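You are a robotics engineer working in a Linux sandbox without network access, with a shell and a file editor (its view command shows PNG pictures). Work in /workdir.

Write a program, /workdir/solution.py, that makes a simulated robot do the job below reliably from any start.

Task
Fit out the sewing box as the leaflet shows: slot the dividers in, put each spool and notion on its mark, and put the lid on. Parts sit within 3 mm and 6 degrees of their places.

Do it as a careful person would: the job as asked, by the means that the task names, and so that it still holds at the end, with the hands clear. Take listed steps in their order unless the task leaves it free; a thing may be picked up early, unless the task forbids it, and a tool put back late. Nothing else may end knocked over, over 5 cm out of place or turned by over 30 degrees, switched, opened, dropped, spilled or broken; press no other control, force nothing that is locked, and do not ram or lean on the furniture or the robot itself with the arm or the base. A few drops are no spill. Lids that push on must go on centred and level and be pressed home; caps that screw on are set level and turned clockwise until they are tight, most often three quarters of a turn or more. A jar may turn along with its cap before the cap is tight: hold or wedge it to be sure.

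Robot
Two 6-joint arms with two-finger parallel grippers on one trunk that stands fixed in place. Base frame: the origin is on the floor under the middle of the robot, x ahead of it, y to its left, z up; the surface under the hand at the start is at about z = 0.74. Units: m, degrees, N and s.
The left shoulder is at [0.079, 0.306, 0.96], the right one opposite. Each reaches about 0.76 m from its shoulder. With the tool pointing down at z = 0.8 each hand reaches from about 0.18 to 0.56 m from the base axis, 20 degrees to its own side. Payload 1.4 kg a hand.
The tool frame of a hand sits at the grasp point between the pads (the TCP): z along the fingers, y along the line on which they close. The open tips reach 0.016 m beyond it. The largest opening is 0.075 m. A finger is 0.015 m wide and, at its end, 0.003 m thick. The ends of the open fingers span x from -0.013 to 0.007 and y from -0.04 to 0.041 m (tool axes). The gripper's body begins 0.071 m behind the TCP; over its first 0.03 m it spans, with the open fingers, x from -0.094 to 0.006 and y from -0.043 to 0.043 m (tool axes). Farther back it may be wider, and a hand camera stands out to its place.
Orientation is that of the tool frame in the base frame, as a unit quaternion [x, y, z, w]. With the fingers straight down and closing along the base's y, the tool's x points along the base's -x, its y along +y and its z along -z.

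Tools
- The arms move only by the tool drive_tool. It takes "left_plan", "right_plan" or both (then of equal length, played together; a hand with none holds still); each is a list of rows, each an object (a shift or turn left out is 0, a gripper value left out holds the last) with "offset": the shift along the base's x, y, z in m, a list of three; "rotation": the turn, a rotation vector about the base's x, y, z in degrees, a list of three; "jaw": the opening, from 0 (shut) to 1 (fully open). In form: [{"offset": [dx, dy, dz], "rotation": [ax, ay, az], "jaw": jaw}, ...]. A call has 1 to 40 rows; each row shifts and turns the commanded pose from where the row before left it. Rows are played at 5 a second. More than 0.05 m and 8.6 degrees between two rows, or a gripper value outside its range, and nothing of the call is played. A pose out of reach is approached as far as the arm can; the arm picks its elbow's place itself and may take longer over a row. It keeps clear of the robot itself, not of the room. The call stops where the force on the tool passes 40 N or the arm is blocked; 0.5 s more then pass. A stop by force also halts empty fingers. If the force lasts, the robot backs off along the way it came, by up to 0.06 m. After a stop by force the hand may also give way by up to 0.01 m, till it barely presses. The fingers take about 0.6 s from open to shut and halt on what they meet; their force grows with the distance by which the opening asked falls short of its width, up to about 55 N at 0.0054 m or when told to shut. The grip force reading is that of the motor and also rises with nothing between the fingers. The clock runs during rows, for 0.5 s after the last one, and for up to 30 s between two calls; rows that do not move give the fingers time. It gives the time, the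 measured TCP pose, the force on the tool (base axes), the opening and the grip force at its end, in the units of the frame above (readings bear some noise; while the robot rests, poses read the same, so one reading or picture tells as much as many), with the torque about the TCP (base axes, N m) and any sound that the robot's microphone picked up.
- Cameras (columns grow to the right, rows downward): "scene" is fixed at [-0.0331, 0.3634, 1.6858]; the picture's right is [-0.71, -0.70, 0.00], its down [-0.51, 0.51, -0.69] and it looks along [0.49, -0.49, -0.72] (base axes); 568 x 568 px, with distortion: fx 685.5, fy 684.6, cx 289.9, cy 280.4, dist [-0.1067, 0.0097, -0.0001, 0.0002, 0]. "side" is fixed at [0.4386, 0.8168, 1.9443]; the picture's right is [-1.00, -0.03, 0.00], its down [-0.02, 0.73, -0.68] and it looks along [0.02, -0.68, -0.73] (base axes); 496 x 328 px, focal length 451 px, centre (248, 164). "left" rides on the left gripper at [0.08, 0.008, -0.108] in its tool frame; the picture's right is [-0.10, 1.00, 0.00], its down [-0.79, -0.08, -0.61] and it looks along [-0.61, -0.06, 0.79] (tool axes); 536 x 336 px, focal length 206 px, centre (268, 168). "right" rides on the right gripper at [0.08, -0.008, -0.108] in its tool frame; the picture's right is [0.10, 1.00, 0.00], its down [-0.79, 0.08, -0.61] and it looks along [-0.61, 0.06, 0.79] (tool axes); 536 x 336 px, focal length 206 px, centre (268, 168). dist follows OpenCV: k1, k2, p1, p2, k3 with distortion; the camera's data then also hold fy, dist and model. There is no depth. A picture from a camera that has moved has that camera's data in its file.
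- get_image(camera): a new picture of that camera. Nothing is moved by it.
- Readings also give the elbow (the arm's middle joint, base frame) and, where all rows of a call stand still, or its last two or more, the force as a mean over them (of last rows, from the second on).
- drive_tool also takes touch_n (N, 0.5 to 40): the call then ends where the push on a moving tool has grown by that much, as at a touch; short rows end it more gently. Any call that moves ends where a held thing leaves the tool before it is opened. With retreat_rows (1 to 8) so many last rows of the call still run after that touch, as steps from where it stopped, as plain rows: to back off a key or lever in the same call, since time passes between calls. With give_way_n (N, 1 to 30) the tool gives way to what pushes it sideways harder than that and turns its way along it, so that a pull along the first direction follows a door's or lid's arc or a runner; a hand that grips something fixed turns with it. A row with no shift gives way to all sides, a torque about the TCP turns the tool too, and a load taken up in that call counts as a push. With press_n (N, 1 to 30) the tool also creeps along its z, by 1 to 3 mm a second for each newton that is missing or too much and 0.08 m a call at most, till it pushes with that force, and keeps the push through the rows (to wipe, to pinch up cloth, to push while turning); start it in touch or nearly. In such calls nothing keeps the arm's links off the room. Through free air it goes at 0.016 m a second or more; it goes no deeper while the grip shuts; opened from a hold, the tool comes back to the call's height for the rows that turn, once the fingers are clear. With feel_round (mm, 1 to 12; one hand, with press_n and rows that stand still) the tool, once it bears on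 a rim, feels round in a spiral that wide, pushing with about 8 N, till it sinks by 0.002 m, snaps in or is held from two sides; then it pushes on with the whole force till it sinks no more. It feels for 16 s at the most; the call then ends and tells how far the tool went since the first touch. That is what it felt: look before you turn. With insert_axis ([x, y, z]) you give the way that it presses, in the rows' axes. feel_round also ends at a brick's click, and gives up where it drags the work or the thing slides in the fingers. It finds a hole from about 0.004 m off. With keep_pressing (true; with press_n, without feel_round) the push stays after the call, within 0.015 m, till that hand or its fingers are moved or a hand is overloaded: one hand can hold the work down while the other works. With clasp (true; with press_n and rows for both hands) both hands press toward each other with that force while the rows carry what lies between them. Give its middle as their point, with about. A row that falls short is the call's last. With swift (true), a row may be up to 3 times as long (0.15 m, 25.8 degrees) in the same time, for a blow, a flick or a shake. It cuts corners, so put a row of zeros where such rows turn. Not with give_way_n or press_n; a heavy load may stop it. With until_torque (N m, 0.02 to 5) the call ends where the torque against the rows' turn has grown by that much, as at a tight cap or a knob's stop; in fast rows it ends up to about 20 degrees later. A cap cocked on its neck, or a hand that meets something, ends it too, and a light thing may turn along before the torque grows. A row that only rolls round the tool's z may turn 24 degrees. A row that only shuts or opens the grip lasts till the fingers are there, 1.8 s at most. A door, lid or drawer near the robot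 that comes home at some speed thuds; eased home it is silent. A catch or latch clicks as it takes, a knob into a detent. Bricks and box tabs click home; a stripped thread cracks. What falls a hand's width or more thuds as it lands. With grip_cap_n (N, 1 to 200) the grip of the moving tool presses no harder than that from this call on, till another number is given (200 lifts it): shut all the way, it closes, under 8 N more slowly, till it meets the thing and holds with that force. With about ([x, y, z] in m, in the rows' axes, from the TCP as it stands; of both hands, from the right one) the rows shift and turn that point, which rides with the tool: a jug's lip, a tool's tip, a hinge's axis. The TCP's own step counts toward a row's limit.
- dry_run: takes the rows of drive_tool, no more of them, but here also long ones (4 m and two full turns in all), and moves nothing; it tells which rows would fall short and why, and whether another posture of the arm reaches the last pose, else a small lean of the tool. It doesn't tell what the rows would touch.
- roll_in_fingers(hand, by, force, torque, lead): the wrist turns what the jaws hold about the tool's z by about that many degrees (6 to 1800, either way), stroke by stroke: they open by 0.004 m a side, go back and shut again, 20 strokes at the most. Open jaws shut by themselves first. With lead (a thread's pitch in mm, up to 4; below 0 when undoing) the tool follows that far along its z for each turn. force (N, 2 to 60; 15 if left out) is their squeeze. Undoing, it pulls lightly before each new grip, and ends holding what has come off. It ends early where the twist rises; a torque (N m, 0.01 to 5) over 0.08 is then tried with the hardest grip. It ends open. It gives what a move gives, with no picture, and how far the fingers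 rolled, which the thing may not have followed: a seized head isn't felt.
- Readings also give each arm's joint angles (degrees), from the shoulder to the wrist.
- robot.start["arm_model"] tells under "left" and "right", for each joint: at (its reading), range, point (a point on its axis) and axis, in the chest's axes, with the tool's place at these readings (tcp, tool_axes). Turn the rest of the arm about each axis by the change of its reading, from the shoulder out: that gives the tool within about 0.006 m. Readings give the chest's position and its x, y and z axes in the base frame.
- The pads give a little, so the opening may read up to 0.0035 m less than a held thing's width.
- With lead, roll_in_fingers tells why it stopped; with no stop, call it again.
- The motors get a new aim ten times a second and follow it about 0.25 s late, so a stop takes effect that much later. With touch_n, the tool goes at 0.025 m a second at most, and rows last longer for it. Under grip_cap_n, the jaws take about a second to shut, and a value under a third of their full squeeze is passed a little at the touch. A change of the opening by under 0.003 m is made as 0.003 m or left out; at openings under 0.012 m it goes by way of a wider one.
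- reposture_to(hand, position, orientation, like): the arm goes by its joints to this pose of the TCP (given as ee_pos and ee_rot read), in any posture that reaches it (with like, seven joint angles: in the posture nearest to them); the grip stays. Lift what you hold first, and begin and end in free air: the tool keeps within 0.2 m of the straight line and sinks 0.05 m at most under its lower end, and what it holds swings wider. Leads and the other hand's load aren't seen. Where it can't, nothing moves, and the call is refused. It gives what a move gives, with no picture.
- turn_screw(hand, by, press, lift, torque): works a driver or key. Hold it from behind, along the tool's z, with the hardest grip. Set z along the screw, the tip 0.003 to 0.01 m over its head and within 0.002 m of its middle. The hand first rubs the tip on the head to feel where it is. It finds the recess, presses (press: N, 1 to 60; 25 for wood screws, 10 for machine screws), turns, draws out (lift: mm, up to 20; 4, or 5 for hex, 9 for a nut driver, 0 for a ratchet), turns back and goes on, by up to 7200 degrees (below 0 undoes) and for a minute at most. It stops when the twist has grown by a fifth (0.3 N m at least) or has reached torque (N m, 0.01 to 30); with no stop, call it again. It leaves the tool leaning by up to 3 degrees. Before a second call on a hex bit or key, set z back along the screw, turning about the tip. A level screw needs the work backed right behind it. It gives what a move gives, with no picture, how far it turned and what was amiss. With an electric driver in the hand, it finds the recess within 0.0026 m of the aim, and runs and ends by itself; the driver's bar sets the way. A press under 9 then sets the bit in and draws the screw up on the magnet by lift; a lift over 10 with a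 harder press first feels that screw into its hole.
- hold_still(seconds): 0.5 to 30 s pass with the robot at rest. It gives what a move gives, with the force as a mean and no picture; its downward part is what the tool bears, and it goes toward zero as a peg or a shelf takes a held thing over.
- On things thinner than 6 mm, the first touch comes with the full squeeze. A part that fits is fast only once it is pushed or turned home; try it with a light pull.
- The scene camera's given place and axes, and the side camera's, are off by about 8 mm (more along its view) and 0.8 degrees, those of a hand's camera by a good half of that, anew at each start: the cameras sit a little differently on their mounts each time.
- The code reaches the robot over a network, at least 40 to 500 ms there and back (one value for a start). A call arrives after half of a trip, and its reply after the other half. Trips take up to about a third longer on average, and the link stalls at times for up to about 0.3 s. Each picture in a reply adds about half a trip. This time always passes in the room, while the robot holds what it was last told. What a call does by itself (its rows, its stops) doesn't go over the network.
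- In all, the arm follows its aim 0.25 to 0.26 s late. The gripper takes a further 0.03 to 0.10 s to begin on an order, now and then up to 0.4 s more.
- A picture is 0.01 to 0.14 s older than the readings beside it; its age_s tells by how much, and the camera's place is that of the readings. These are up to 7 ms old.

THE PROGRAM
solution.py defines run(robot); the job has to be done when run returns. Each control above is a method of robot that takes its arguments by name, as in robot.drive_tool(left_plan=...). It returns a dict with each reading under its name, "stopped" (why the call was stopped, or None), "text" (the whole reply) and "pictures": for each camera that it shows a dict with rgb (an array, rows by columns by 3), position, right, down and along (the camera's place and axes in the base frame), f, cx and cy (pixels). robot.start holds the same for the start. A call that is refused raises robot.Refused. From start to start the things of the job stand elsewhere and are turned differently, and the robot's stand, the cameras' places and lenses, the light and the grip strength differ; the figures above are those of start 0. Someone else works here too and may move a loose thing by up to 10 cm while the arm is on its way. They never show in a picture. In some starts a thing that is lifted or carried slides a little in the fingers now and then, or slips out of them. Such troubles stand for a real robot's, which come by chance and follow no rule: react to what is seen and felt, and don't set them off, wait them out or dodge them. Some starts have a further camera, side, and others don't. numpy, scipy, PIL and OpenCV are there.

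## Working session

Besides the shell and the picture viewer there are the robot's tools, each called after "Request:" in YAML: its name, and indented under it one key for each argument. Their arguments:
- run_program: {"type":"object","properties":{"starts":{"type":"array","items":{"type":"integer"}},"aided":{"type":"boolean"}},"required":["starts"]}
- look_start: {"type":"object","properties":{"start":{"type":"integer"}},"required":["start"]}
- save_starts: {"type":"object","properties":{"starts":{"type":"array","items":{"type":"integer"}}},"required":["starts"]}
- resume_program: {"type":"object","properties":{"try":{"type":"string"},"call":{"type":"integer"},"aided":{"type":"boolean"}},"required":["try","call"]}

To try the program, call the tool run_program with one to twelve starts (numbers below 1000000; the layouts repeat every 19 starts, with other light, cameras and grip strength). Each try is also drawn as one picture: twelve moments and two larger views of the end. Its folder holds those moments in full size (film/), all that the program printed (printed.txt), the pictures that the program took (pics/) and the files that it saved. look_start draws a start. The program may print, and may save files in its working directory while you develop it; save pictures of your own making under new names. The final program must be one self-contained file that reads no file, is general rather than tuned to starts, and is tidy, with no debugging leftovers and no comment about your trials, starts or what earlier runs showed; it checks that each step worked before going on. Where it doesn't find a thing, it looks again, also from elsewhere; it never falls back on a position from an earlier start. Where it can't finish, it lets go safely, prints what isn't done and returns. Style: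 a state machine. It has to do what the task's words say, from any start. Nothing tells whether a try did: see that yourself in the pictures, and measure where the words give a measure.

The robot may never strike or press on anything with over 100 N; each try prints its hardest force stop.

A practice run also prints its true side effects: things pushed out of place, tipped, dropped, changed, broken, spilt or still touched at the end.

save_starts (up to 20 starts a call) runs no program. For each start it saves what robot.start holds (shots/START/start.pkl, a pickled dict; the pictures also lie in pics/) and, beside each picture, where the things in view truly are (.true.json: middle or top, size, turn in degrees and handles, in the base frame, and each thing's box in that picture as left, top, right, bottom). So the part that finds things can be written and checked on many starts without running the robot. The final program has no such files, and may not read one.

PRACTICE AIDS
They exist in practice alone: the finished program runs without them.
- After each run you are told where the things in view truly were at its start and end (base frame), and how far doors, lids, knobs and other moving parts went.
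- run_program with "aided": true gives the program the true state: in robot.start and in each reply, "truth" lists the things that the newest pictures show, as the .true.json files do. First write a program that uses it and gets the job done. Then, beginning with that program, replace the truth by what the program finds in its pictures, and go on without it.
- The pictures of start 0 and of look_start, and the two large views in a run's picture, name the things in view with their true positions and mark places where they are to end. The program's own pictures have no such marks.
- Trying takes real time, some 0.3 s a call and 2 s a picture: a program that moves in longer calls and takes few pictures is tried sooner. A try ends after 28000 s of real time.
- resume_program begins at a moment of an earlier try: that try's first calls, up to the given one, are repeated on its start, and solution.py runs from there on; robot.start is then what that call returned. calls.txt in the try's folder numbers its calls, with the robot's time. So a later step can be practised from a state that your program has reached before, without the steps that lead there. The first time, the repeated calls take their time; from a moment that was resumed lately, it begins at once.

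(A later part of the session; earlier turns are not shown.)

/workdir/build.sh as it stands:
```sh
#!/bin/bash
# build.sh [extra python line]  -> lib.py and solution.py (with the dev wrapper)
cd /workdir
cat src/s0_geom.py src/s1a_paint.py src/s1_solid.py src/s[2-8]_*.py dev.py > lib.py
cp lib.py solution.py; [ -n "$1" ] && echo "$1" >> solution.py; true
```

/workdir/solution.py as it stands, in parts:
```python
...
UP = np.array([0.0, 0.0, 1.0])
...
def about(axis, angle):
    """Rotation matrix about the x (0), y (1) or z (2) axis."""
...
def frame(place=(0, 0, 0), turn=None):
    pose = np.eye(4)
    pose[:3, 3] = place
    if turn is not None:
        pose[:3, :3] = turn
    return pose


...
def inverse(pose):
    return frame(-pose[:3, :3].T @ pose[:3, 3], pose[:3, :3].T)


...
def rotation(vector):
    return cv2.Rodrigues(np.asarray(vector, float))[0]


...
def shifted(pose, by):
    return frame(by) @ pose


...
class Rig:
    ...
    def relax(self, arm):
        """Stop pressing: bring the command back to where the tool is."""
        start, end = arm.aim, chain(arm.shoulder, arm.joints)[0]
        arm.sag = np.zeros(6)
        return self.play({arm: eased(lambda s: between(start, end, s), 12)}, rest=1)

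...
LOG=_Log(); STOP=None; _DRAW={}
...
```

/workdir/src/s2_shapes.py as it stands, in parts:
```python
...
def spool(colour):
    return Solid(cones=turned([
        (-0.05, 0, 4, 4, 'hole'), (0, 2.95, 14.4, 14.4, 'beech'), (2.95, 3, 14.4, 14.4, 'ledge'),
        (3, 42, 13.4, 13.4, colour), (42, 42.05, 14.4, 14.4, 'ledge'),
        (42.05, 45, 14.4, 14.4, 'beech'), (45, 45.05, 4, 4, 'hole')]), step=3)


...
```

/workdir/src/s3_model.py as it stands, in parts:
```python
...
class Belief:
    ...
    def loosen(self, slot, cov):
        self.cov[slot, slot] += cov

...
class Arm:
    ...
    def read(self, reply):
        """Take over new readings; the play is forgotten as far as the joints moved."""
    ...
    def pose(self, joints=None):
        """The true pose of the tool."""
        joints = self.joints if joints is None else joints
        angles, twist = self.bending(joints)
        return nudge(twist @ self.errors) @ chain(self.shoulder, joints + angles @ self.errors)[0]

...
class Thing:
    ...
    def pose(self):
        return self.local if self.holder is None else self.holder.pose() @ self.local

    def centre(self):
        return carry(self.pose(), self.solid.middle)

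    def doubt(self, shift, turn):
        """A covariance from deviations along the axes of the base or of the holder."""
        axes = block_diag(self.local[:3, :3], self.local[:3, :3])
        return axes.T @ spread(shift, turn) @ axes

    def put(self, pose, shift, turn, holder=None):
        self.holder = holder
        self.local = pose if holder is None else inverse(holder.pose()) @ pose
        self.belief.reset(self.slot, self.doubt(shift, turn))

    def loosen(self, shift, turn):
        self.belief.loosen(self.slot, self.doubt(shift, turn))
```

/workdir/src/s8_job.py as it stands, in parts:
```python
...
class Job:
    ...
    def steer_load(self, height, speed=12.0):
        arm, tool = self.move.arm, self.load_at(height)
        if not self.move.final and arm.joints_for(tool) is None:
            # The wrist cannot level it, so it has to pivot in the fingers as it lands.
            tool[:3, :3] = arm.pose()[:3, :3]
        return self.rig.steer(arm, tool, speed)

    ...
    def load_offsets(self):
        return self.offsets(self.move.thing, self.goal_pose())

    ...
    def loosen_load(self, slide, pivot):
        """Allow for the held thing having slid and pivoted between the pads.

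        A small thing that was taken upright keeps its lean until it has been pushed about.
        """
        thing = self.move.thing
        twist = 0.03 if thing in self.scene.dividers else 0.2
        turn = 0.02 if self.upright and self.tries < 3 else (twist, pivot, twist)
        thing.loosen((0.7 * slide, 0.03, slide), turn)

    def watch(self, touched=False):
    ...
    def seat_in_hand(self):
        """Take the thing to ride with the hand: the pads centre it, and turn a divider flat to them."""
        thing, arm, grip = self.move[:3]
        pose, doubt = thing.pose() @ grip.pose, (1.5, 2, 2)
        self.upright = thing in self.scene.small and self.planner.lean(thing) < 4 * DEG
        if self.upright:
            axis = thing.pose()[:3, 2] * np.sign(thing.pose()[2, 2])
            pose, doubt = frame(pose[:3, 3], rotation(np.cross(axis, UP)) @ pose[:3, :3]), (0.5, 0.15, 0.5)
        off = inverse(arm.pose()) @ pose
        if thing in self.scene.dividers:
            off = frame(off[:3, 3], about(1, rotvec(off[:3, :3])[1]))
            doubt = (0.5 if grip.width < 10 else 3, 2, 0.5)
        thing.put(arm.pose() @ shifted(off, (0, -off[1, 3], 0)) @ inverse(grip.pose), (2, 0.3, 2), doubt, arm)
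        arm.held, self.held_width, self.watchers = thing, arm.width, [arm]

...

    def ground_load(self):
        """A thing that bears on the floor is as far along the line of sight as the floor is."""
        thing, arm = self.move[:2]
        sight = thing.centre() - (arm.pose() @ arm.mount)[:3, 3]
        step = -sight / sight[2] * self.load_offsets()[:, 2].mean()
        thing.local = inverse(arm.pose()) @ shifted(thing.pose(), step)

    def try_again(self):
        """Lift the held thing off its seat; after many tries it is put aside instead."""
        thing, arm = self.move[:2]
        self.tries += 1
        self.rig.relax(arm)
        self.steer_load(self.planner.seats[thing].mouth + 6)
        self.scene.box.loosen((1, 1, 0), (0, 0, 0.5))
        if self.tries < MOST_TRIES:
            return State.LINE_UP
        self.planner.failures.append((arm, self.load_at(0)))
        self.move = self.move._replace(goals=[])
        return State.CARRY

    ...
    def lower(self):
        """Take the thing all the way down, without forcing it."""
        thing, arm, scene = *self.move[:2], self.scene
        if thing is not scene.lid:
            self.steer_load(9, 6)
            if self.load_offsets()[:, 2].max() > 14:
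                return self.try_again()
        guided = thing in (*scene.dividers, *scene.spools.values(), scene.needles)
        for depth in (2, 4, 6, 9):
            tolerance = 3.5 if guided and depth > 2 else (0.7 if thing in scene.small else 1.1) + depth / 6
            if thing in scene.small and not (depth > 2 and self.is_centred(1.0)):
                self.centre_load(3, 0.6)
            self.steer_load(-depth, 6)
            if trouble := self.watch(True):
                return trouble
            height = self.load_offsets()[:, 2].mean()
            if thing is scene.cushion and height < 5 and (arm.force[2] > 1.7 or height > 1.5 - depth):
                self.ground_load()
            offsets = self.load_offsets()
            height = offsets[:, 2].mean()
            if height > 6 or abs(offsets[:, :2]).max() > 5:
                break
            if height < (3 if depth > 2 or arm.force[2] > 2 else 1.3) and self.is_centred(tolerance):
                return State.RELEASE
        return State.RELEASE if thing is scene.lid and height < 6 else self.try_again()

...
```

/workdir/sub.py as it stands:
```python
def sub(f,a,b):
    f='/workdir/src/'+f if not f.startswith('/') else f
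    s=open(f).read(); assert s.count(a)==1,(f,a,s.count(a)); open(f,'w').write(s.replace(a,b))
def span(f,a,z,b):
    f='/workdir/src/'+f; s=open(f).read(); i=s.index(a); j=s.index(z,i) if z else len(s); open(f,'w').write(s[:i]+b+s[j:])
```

```bash
cd /workdir; cp -r src old/src_draft7; python3 - <<'E'
from sub import sub
sub('s2_shapes.py','''        (-0.05, 0, 4, 4, 'hole'), (0, 2.95, 14.4, 14.4, 'beech'), (2.95, 3, 14.4, 14.4, 'ledge'),
        (3, 42, 13.4, 13.4, colour), (42, 42.05, 14.4, 14.4, 'ledge'),
        (42.05, 45, 14.4, 14.4, 'beech'), (45, 45.05, 4, 4, 'hole')]), step=3)''','''        (-0.05, 0, 4, 4, 'hole'), (0, 2.95, 14.3, 14.3, 'beech'), (2.95, 3, 14.3, 14.3, 'ledge'),
        (3, 5, 12, 13.4, colour), (5, 40, 13.4, 13.4, colour), (40, 42, 13.4, 12, colour),
        (42, 42.05, 14.3, 14.3, 'ledge'), (42.05, 45, 14.3, 14.3, 'beech'), (45, 45.05, 4, 4, 'hole')]),
        step=3)''')
sub('s3_model.py','''        self.belief.loosen(self.slot, self.doubt(shift, turn))
''','''        self.belief.loosen(self.slot, self.doubt(shift, turn))

    def let_sink(self, depth):
        """Allow for having slid straight up or down."""
        way = np.r_[self.pose()[2, :3], np.zeros(3)]
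        self.belief.loosen(self.slot, depth ** 2 * np.outer(way, way))
''')
sub('s8_job.py','''        A small thing that was taken upright keeps its lean until it has been pushed about.
        """
        thing = self.move.thing
        twist = 0.03 if thing in self.scene.dividers else 0.2
        turn = 0.02 if self.upright and self.tries < 3 else (twist, pivot, twist)
        thing.loosen((0.7 * slide, 0.03, slide), turn)
''','''        A small thing that was taken upright only slides up or down, until it has been pushed about.
        """
        thing = self.move.thing
        if self.upright and self.tries < 3:
            thing.loosen((0.2 * slide, 0.03, 0.2 * slide), 0.02)
            thing.let_sink(slide)
        else:
            twist = 0.03 if thing in self.scene.dividers else 0.2
            thing.loosen((0.7 * slide, 0.03, slide), (twist, pivot, twist))
''')
sub('s8_job.py','''        pose, doubt = thing.pose() @ grip.pose, (1.5, 2, 2)
''','''        pose, shift, turn = thing.pose() @ grip.pose, (2, 0.3, 2), (1.5, 2, 2)
''')
sub('s8_job.py','''            pose, doubt = frame(pose[:3, 3], rotation(np.cross(axis, UP)) @ pose[:3, :3]), (0.5, 0.15, 0.5)
''','''            pose = frame(pose[:3, 3], rotation(np.cross(axis, UP)) @ pose[:3, :3])
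            shift, turn = (1.5, 0.3, 1), (0.5, 0.15, 0.5)
''')
sub('s8_job.py','''            doubt = (0.5 if grip.width < 10 else 3, 2, 0.5)
        thing.put(arm.pose() @ shifted(off, (0, -off[1, 3], 0)) @ inverse(grip.pose), (2, 0.3, 2), doubt, arm)
''','''            turn = (0.5 if grip.width < 10 else 3, 2, 0.5)
        thing.put(arm.pose() @ shifted(off, (0, -off[1, 3], 0)) @ inverse(grip.pose), shift, turn, arm)
''')
sub('s8_job.py','''    def ground_load(self):
        """A thing that bears on the floor is as far along the line of sight as the floor is."""
        thing, arm = self.move[:2]
        sight = thing.centre() - (arm.pose() @ arm.mount)[:3, 3]
        step = -sight / sight[2] * self.load_offsets()[:, 2].mean()
        thing.local = inverse(arm.pose()) @ shifted(thing.pose(), step)
''','''    def ground_load(self, height):
        """A thing that bears on something of known height is as far along the line of sight as that."""
        thing, arm = self.move[:2]
        sight = thing.centre() - (arm.pose() @ arm.mount)[:3, 3]
        step = sight / sight[2] * (height - self.load_offsets()[:, 2].mean())
        thing.local = inverse(arm.pose()) @ shifted(thing.pose(), step)
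''')
sub('s8_job.py','''                self.ground_load()
''','''                self.ground_load(0)
''')
sub('s8_job.py','''        self.tries += 1
        self.rig.relax(arm)
        self.steer_load(self.planner.seats[thing].mouth + 6)
''','''        mouth = self.planner.seats[thing].mouth
        self.tries += 1
        self.rig.relax(arm)
        if self.upright and self.tries < 3 and thing in self.scene.spools.values() \\
                and abs(self.load_offsets()[0, 2] - mouth) < 8:
            LOG('   on the peg', self.load_offsets()[0])  # DEV
            self.ground_load(mouth - 1)
            thing.put(thing.pose(), 0.1, 0.02, arm)
        self.steer_load(mouth + 6)
''')
E
grep -n "self.upright" src/s8_job.py; ./build.sh; python3 - <<'E'
import ast;ast.parse(open('/workdir/solution.py').read())
E
grep -n "def put" -A5 src/s3_model.py
```

```text
38:        self.reviewed = self.pressed = self.upright = False
105:        if self.upright and self.tries < 3:
153:        self.upright = thing in self.scene.small and self.planner.lean(thing) < 4 * DEG
154:        if self.upright:
196:        if self.upright and self.tries < 3 and thing in self.scene.spools.values() \
188:    def put(self, pose, shift, turn, holder=None):
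189-        self.holder = holder
190-        self.local = pose if holder is None else inverse(holder.pose()) @ pose
191-        self.belief.reset(self.slot, self.doubt(shift, turn))
192-
193-    def loosen(self, shift, turn):
```

```bash
cd /workdir; cat build.sh final.sh; ./build.sh "
def spool(colour):
    return Solid(cones=turned([(-0.05, 0, 4, 4, 'hole'), (0, 2.95, 14.4, 14.4, 'beech'), (2.95, 3, 14.4, 14.4, 'ledge'), (3, 42, 13.4, 13.4, colour), (42, 42.05, 14.4, 14.4, 'ledge'), (42.05, 45, 14.4, 14.4, 'beech'), (45, 45.05, 4, 4, 'hole')]), step=3)
_ins=Job.insert
def _biased(s):
    t,a=s.move[:2]
    if s.tries==0 and t in s.scene.spools.values():
        sight=unit(t.centre()-(a.pose()@a.mount)[:3,3]); d={'y':6,'p':-6,'b':8,'t':-8}[t.name[0]]
        t.put(shifted(t.pose(),d*sight),0.05,0.02,a); s.centre_load(36,0.8); LOG('   biased',d)
    return _ins(s)
Job.insert=_biased
STOP=lambda job,st: st.name=='APPROACH' and job.move.thing is job.scene.needles and job.move.final
"; tail -5 solution.py
```

```text
#!/bin/bash
# build.sh [extra python line]  -> lib.py and solution.py (with the dev wrapper)
cd /workdir
cat src/s0_geom.py src/s1a_paint.py src/s1_solid.py src/s[2-8]_*.py dev.py > lib.py
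cp lib.py solution.py; [ -n "$1" ] && echo "$1" >> solution.py; true
#!/bin/bash
# final.sh -> solution.py without any development lines
cd /workdir
cat src/s0_geom.py src/s1a_paint.py src/s1_solid.py src/s[2-8]_*.py | grep -v '# DEV$' > solution.py
        t.put(shifted(t.pose(),d*sight),0.05,0.02,a); s.centre_load(36,0.8); LOG('   biased',d)
    return _ins(s)
Job.insert=_biased
STOP=lambda job,st: st.name=='APPROACH' and job.move.thing is job.scene.needles and job.move.final
```

Request:
run_program:
  starts: [208,201]
  aided: true

```text
start 208: the program ran to its end; ended at 1201 s after 584 calls; force stops 0; side effects: none; picture: runs/030_start208/film.png
truly, at the start (base frame, m): sewing box middle [0.638, -0.078, 0.766], turned -90.0 degrees; long divider middle [0.638, 0.11, 0.766], turned 0.0 degrees; short divider middle [0.638, 0.152, 0.766], turned 0.0 degrees; short divider middle [0.638, 0.194, 0.766], turned 0.0 degrees; teal wooden spool middle [0.36, -0.08, 0.762], turned -20.0 degrees; blue wooden spool middle [0.489, 0.276, 0.77], turned 71.0 degrees; pink wooden spool middle [0.504, 0.351, 0.762], turned 96.0 degrees; yellow wooden spool middle [0.414, 0.075, 0.754], turned -89.0 degrees; brass thimble middle [0.537, 0.053, 0.76], turned -156.0 degrees; needle case middle [0.455, 0.124, 0.771], turned 132.0 degrees; red pincushion middle [0.382, 0.183, 0.761], turned -171.0 degrees; rolled measuring tape middle [0.457, -0.082, 0.757], turned -38.0 degrees; safety pin tin middle [0.37, -0.278, 0.761], turned -121.0 degrees; sewing box lid middle [0.617, -0.356, 0.776], turned -80.0 degrees; green project board middle [0.598, -0.078, 0.744], turned -90.0 degrees; divider holder middle [0.638, 0.152, 0.754], turned -90.0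 degrees
truly, at the end (base frame, m): sewing box middle [0.303, 0.008, 0.758], turned 90.0 degrees; long divider middle [0.302, 0.008, 0.76], turned -90.0 degrees; short divider middle [0.302, -0.028, 0.76], turned 0.0 degrees; short divider middle [0.302, 0.043, 0.76], turned 0.0 degrees; teal wooden spool middle [0.268, -0.081, 0.768], turned 45.0 degrees; blue wooden spool middle [0.268, -0.047, 0.768], turned -1.0 degrees; pink wooden spool middle [0.269, -0.009, 0.768], turned 64.0 degrees; yellow wooden spool middle [0.269, 0.025, 0.768], turned -89.0 degrees; brass thimble middle [0.537, 0.053, 0.76], turned -156.0 degrees; needle case middle [0.455, 0.124, 0.771], turned 132.0 degrees; red pincushion middle [0.382, 0.183, 0.761], turned -171.0 degrees; rolled measuring tape middle [0.284, -0.18, 0.749], turned -4.0 degrees; safety pin tin middle [0.37, -0.278, 0.761], turned -121.0 degrees; sewing box lid middle [0.617, -0.356, 0.776], turned -80.0 degrees; green project board middle [0.598, -0.078, 0.744], turned -90.0 degrees; divider holder middle [0.639, 0.151, 0.754], turned -88.0 degrees

start 201: the program ran to its end; ended at 848 s after 411 calls; force stops 0; side effects: none; picture: runs/030_start201/film.png
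truly, at the start (base frame, m): sewing box middle [0.628, -0.217, 0.766], turned -95.0 degrees; long divider middle [0.588, 0.06, 0.766], turned 0.0 degrees; short divider middle [0.588, 0.102, 0.766], turned 0.0 degrees; short divider middle [0.588, 0.144, 0.766], turned 0.0 degrees; teal wooden spool middle [0.489, -0.033, 0.77], turned -117.0 degrees; blue wooden spool middle [0.342, -0.044, 0.762], turned -54.0 degrees; pink wooden spool middle [0.465, 0.301, 0.762], turned 97.0 degrees; yellow wooden spool middle [0.329, -0.12, 0.762], turned 38.0 degrees; brass thimble middle [0.432, 0.131, 0.76], turned -132.0 degrees; needle case middle [0.343, -0.23, 0.763], turned 84.0 degrees; red pincushion middle [0.415, 0.039, 0.769], turned -171.0 degrees; rolled measuring tape middle [0.473, -0.172, 0.757], turned -123.0 degrees; safety pin tin middle [0.431, -0.336, 0.769], turned -105.0 degrees; sewing box lid middle [0.627, -0.492, 0.775], turned 15.0 degrees; green project board middle [0.548, -0.128, 0.744], turned -90.0 degrees; caddy middle [0.46, 0.656, 0.771], turned -90.0 degrees
truly, at the end (base frame, m): sewing box middle [0.304, 0.032, 0.758], turned 90.0 degrees; long divider middle [0.304, 0.032, 0.76], turned -90.0 degrees; short divider middle [0.305, -0.003, 0.76], turned 0.0 degrees; short divider middle [0.305, 0.068, 0.76], turned 0.0 degrees; teal wooden spool middle [0.27, -0.056, 0.768], turned -63.0 degrees; blue wooden spool middle [0.27, -0.023, 0.768], turned -33.0 degrees; pink wooden spool middle [0.27, 0.015, 0.768], turned 4.0 degrees; yellow wooden spool middle [0.271, 0.048, 0.768], turned 94.0 degrees; brass thimble middle [0.432, 0.131, 0.76], turned -132.0 degrees; needle case middle [0.343, -0.23, 0.763], turned 84.0 degrees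; red pincushion middle [0.415, 0.039, 0.769], turned -171.0 degrees; rolled measuring tape middle [0.423, -0.159, 0.757], turned -118.0 degrees; safety pin tin middle [0.431, -0.336, 0.769], turned -105.0 degrees; sewing box lid middle [0.627, -0.492, 0.775], turned 15.0 degrees; green project board middle [0.548, -0.128, 0.744], turned -90.0 degrees; divider holder middle [0.588, 0.103, 0.754], turned -90.0 degrees
```

```bash
cd /workdir; python3 brief.py 030_start208 030_start201; for r in 208 201; do echo == $r; grep -A400 "APPROACH yellow" runs/030_start$r/log.txt | grep -E "biased|on the peg|INSERT|LOWER|seen|RELEASE|follow|misfit" | awk '/biased/{p=1} p' | sed -E 's/seen \[([^]]*)\]/seen \1/' | cut -c1-90 | awk '{printf "%s |", $0} /misfit/{print ""}' | sed -E 's/ +/ /g; s/t=[0-9]+//g; s/ (yellow|pink|blue|teal) spool//g' | cut -c1-1500; done
```

```text
== 030_start208
V
 teal~ box~ measu~ box~ box~ long 
162 first short divider: AGCS(REGRIP)GCuILRk [ 0.2 0.3 -0.2] 0.4
210 second short divider: AGCS(REGRIP)GCuILRk [ 0.1 0.2 -0. ] 0.4
255 yellow spool: AfGCSRk
 yello~ 
301 yellow spool: AGCuILuILRk [ 0.8 0. -0. ] 0.6
343 pink spool: AGCuIuIffffLuILuILuILuILCSRk
445 pink spool: AGCuIuffffIuILRk [-0.2 -0.7 -0.1] 0.9
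501 blue spool: AGCuILuILRk [-0.3 0.3 -0.2] 1.4
544 teal spool: AGCuIffffuILRk [-0.6 -0. -0.1] 0.8
584 needle case: A
== 030_start201
V
 blue~ measu~ box~ box~ long first secon 
210 yellow spool: AGCuILuILRk [ 0.2 -0.5 -0.1] 2.0
249 pink spool: AGCuIuffffILRk [-0.4 0.1 0. ] 0.9
291 blue spool: AGCuILuILRk [ 0.3 -0.8 0. ] 0.5
332 teal spool: AGCuIuIuIuIuILRk [-0.3 -0.4 -0.1] 1.1
411 needle case: A
== 208
 biased 6 | seen 0.4 1. 25.2 0.4 1. 25.2 [-0.4 -0.4 4.1] |[324 ] LOWER | on the peg [ 0.7 1.5 24.9] | seen 1.9 0.3 35.3 1.9 0.3 35.3 [ 0.1 -0.1 1.2] | seen 1.3 1. 34.3 1.3 1. 34.3 [-0.7 -0.3 -0.3] | seen 0.6 0.4 34.5 0.6 0.4 34.5 [ 1.1 -0.7 -0.3] |[332 ] INSERT | seen 0.6 0.2 18.4 0.6 0.2 18.4 [-0.6 0.1 -0.4] |[334 ] LOWER | seen 0.4 0.2 -1.1 0.4 0.2 -1.1 [-0.4 0.6 2.3] |[338 ] RELEASE | misfit [ 0.8 0. -0. ] 0.6 deg -89.1 |
 seen 1.5 -1. 55.6 1.5 -1. 55.6 [ 0. -0.2 0.6] | seen -0.1 -0.1 36.1 -0.1 -0.1 36.1 [-0.2 0.4 0.5] |[363 ] INSERT | biased -6 | seen 2.9 2.9 33.3 2.9 2.9 33.3 [-0.5 1.2 6.5] | on the peg [ 3.9 2.7 33.9] | seen 1.1 -3.9 34.8 1.1 -3.9 34.8 [-0.4 -0.7 0.3] | seen -0.4 -0.9 34.4 -0.4 -0.9 34.4 [-1.3 1. -0.2] |[374 ] INSERT | follow 105 0.7 [ 3.5 1299. 1435.4] | follow 103 0.73 [ 3.5 1299. 1435.4] | follow 125 0.68 [ 3.5 1299. 1350. ] | follow 123 0.69 [ 3.5 1299. 1350.9] | seen 10.7 4. 13.2 10.7 4. 13.2 [0.5 0. 0.5] |[376 ] LOWER | seen 8.5 3.8 0.6 8.5 3.8 0.6 [-1.2 -1.6 0.8] | seen 2.7 0.7 35. 2.7 0.7 35. [-0.2 -0.3 -1. ] | seen 2. 0.9 35.5 2. 0.9 35.5 [-0.6 -0.8 0.5] | seen 1.7 0.8 35.6 1.7 0.8 35.6 [-0.3 0.1 -0.3] | seen 1.4 0.9 35.8 1.4 0.9 35.8 [ 0.4 -1.9 0.8] |[401 ] INSERT | seen 1.9 1.9 24.2 1.9 1.9 24.2 [-0.4 -1.3 2. ] |[403 ] LOWER | seen 1.1 1.4 35.9 1.1 1.4 35.9 [ 0.9 -0.3 -0.2] | seen 1.2 0.3 34.5 1.2 0.3 34.5 [ 0.3 -0.4 -0.3] |[412 ] INSERT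 | seen 1.5 0.5 25.6 1.5 0.5 25.6 [-1.5 0.7 2.8] |[414 ] LOWER | seen 1.1 -0.5 34.9 1.1 -0.5 34.9 [-0.5 -0.3 -0.5] | seen 0.7 -0.5 34.9 0.7 -0.5 34.9 [0.4 0.1 0.5] |[420 ] INSERT | seen 2. -3.1 26.1 2. -3.1 26.1 [-0.5 0.3 3.5] |[422 ] LOWER | seen 0.7 -1.4 35.5 0.7 -1.4 35.5 [-0.3 -1. -0.3] | seen -0.2 -0.8 34.9 -0.2 -0.8 34.9 [-0.4 0.2 -0.2] |[428 ] INSERT | seen 0.9 -1. 26.9 0.9 -1. 26.9 [-0.9 1.6 4.1] |[430 ] LOWER |[440 ] RELEASE | seen 0.2 1.1 56.4 0.2 1.1 56.4 [-0.9 -0.3 0.2] | seen 0.2 -0.3 35.3 0.2 -0.3 35.3 [ 0.4 -0.5 -0.
 seen -0.7 -0. 56.4 -0.7 -0. 56.4 [ 0.1 -0.3 -0.1] | seen 0.5 -0.6 34.1 0.5 -0.6 34.1 [ 0.5 -0.3 -0.2] |[522 ] INSERT | biased 8 | seen 0. 0.6 22.8 0. 0.6 22.8 [-0.8 0.3 2. ] |[526 ] LOWER | on the peg [ 0.2 -0.5 23.2] | seen -1.4 -1.8 34.5 -1.4 -1.8 34.5 [ 0.3 -0.1 -0.3] | seen -0.1 0. 34.4 -0.1 0. 34.4 [ 0.3 -0.2 -0.4] |[533 ] INSERT | seen 0.4 -0.6 19.1 0.4 -0.6 19.1 [-0.1 -0.1 0.2] |[535 ] LOWER | seen 0.3 -0.3 -1.3 0.3 -0.3 -1.3 [-0.2 -0.3 -0.1] |[539 ] RELEASE | misfit [-0.3 0.3 -0.2] 1.4 deg 13.8 |
 seen 1. -3. 54.6 1. -3. 54.6 [ 0.8 -0.8 -1. ] | seen -0.4 -0.1 33. -0.4 -0.1 33. [ 0.2 -0.6 -0.3] |[560 ] INSERT | biased -8 | follow 144 0.64 [ 2.1 865. 1036. ] | follow 144 0.64 [ 2.1 865. 1036.3] | follow 144 0.64 [ 2.1 865. 1032.5] | follow 144 0.64 [ 2.1 865. 1032.5] | seen 7.6 1.9 27.1 7.6 1.9 27.1 [-1.8 -0.6 10.9] | on the peg [ 7.8 1.6 27.5] | seen 0. 1.4 34.7 0. 1.4 34.7 [ 0.2 -0.7 -0.7] | seen 0.5 0. 34.9 0.5 0. 34.9 [0.3 0.3 0.3] |[570 ] INSERT | seen 1. 0.2 18.2 1. 0.2 18.2 [0. 0.2 1.1] |[572 ] LOWER | seen 0.7 0.2 -1.2 0.7 0.2 -1.2 [ 0.4 -0.1 0.8] |[579 ] RELEASE | misfit [-0.6 -0. -0.1] 0.8 deg -19.4 |
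== 201
 biased 6 | seen 0.6 -0.1 25.3 0.6 -0.1 25.3 [-0.3 -0.2 4. ] |[231 ] LOWER | on the peg [ 0.8 -0.4 25.8] | seen -3.4 -0.3 33.2 -3.4 -0.3 33.2 [-0.3 0. -0.5] | seen -1. 0.9 34.5 -1. 0.9 34.5 [-0.2 -0.1 0.4] |[238 ] INSERT | seen 0.4 0.4 19.2 0.4 0.4 19.2 [-0.2 0.4 -0.2] |[240 ] LOWER | seen 0.7 -0.1 -1.1 0.7 -0.1 -1.1 [-0.3 0.1 0.9] |[244 ] RELEASE | misfit [ 0.2 -0.5 -0.1] 2.0 deg -34.0 |
 seen -1.3 2.4 55.5 -1.3 2.4 55.5 [0.5 0.4 0.8] | seen 0.2 -0.3 35.1 0.2 -0.3 35.1 [-0.2 0.4 -0.3] |[267 ] INSERT | biased -6 | seen 4.2 1.5 33.6 4.2 1.5 33.6 [-0.3 0.3 8.1] | on the peg [ 3.8 1.6 34.5] | follow 124 0.51 [ 3. 1238.9 1281.9] | follow 124 0.52 [ 3. 1238.9 1279.4] | follow 136 0.76 [ 3. 1238.9 1284.4] | follow 140 0.77 [ 3. 1238.9 1268. ] | seen -7.2 -0.5 37.6 -7.2 -0.5 37.6 [ 0.3 -0.9 0.1] | seen -1.8 0.2 33.7 -1.8 0.2 33.7 [-0.7 -0.1 0. ] | seen 0.1 -0.1 34.6 0.1 -0.1 34.6 [ 1.5 0.1 -0.9] |[279 ] INSERT | seen -1.6 -0.9 18.7 -1.6 -0.9 18.7 [ 0.1 -0.2 0.1] |[281 ] LOWER | seen -0.5 -0.4 0.5 -0.5 -0.4 0.5 [-0.8 0.4 -0.2] |[286 ] RELEASE | misfit [-0.4 0.1 0. ] 0.9 deg -4.0 |
 seen 1.3 -3.2 54.1 1.3 -3.2 54.1 [ 0.7 -0.1 0.1] | seen 0. -1. 34.8 0. -1. 34.8 [ 0.8 0.3 -0.8] |[308 ] INSERT | biased 8 | seen 0. -0.4 23.9 0. -0.4 23.9 [0. 0.7 2.8] |[312 ] LOWER | on the peg [ 0.6 -1. 24.3] | seen -1.9 -4.8 32.9 -1.9 -4.8 32.9 [ 0. -1.3 -1.1] | seen -0.8 0.5 35.6 -0.8 0.5 35.6 [-0.8 -0.9 0.4] |[320 ] INSERT | seen -0.7 0.8 19. -0.7 0.8 19. [-0.7 0.3 0.1] |[322 ] LOWER | seen 0.2 0.2 -1.4 0.2 0.2 -1.4 [0.7 1.5 5.3] |[327 ] RELEASE | misfit [ 0.3 -0.8 0. ] 0.5 deg -76.5 |
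 seen -0.4 -4.1 54.4 -0.4 -4.1 54.4 [-0.1 0.2 0.5] | seen -0.4 0.2 34.3 -0.4 0.2 34.3 [-0.3 -1.3 0.7] |[349 ] INSERT | biased -8 | seen 0.6 1. 34.8 0.6 1. 34.8 [-2. -3.9 11.2] | on the peg [ 0.2 0.2 35.4] | seen -2.6 -0.5 33.6 -2.6 -0.5 33.6 [0.3 0.1 0.3] | seen -0.7 -1.1 34.7 -0.7 -1.1 34.7 [0.5 0.6 0.2] |[360 ] INSERT | seen 0.4 0.1 29.4 0.4 0.1 29.4 [-1.4 -0.7 9.3] | on the peg [ 0.8 -0.6 29.9] | seen -3.6 -0.7 33.1 -3.6 -0.7 33.1 [ 0.7 0. -0.4] | seen -0.7 -1.6 34.6 -0.7 -1.6 34.6 [-0.2 -0.1 0.5] | seen -0.5 -0.3 34.8 -0.5 -0.3 34.8 [0.3 0. 0.9] |[372 ] INSERT | seen 0.8 0.3 29. 0.8 0.3 29. [-1.1 -1. 7.4] | seen -2. -0.3 33.8 -2. -0.3 33.8 [-0.3 0.2 -0.5] | seen -0.3 -0.7 34.3 -0.3 -0.7 34.3 [-1. -0.8 -0.1] |[381 ] INSERT | seen 0.1 0.6 28.8 0.1 0.6 28.8 [-1.2 -1.6 6.6] | seen -2.5 -0.1 33.3 -2.5 -0.1 33.3 [ 0.3 0. -0.6] | seen 0. -1. 34.8 0. -1. 34.8 [ 0.5 0.5 -1. ] |[391 ] INSERT | seen 1.9 2. 19.6 1.9 2. 19.6 [-0.2 -0.5 -0.6] |[393 ] LOWER | seen 1.1 1.3 -0.5 1.1 1.3 -0.5 [-0.7 0.7 0.3] | seen 0.7 0.8 -0.4 0.7 0.8 -0.4 [-1.9 -0.6 4.6] |[406 ] RELEASE | misfit [-0.3 -0.4 -0.1] 1.1 deg -38.4 |
```

```bash
cd /workdir; ./build.sh
```

```text
(no output)
```

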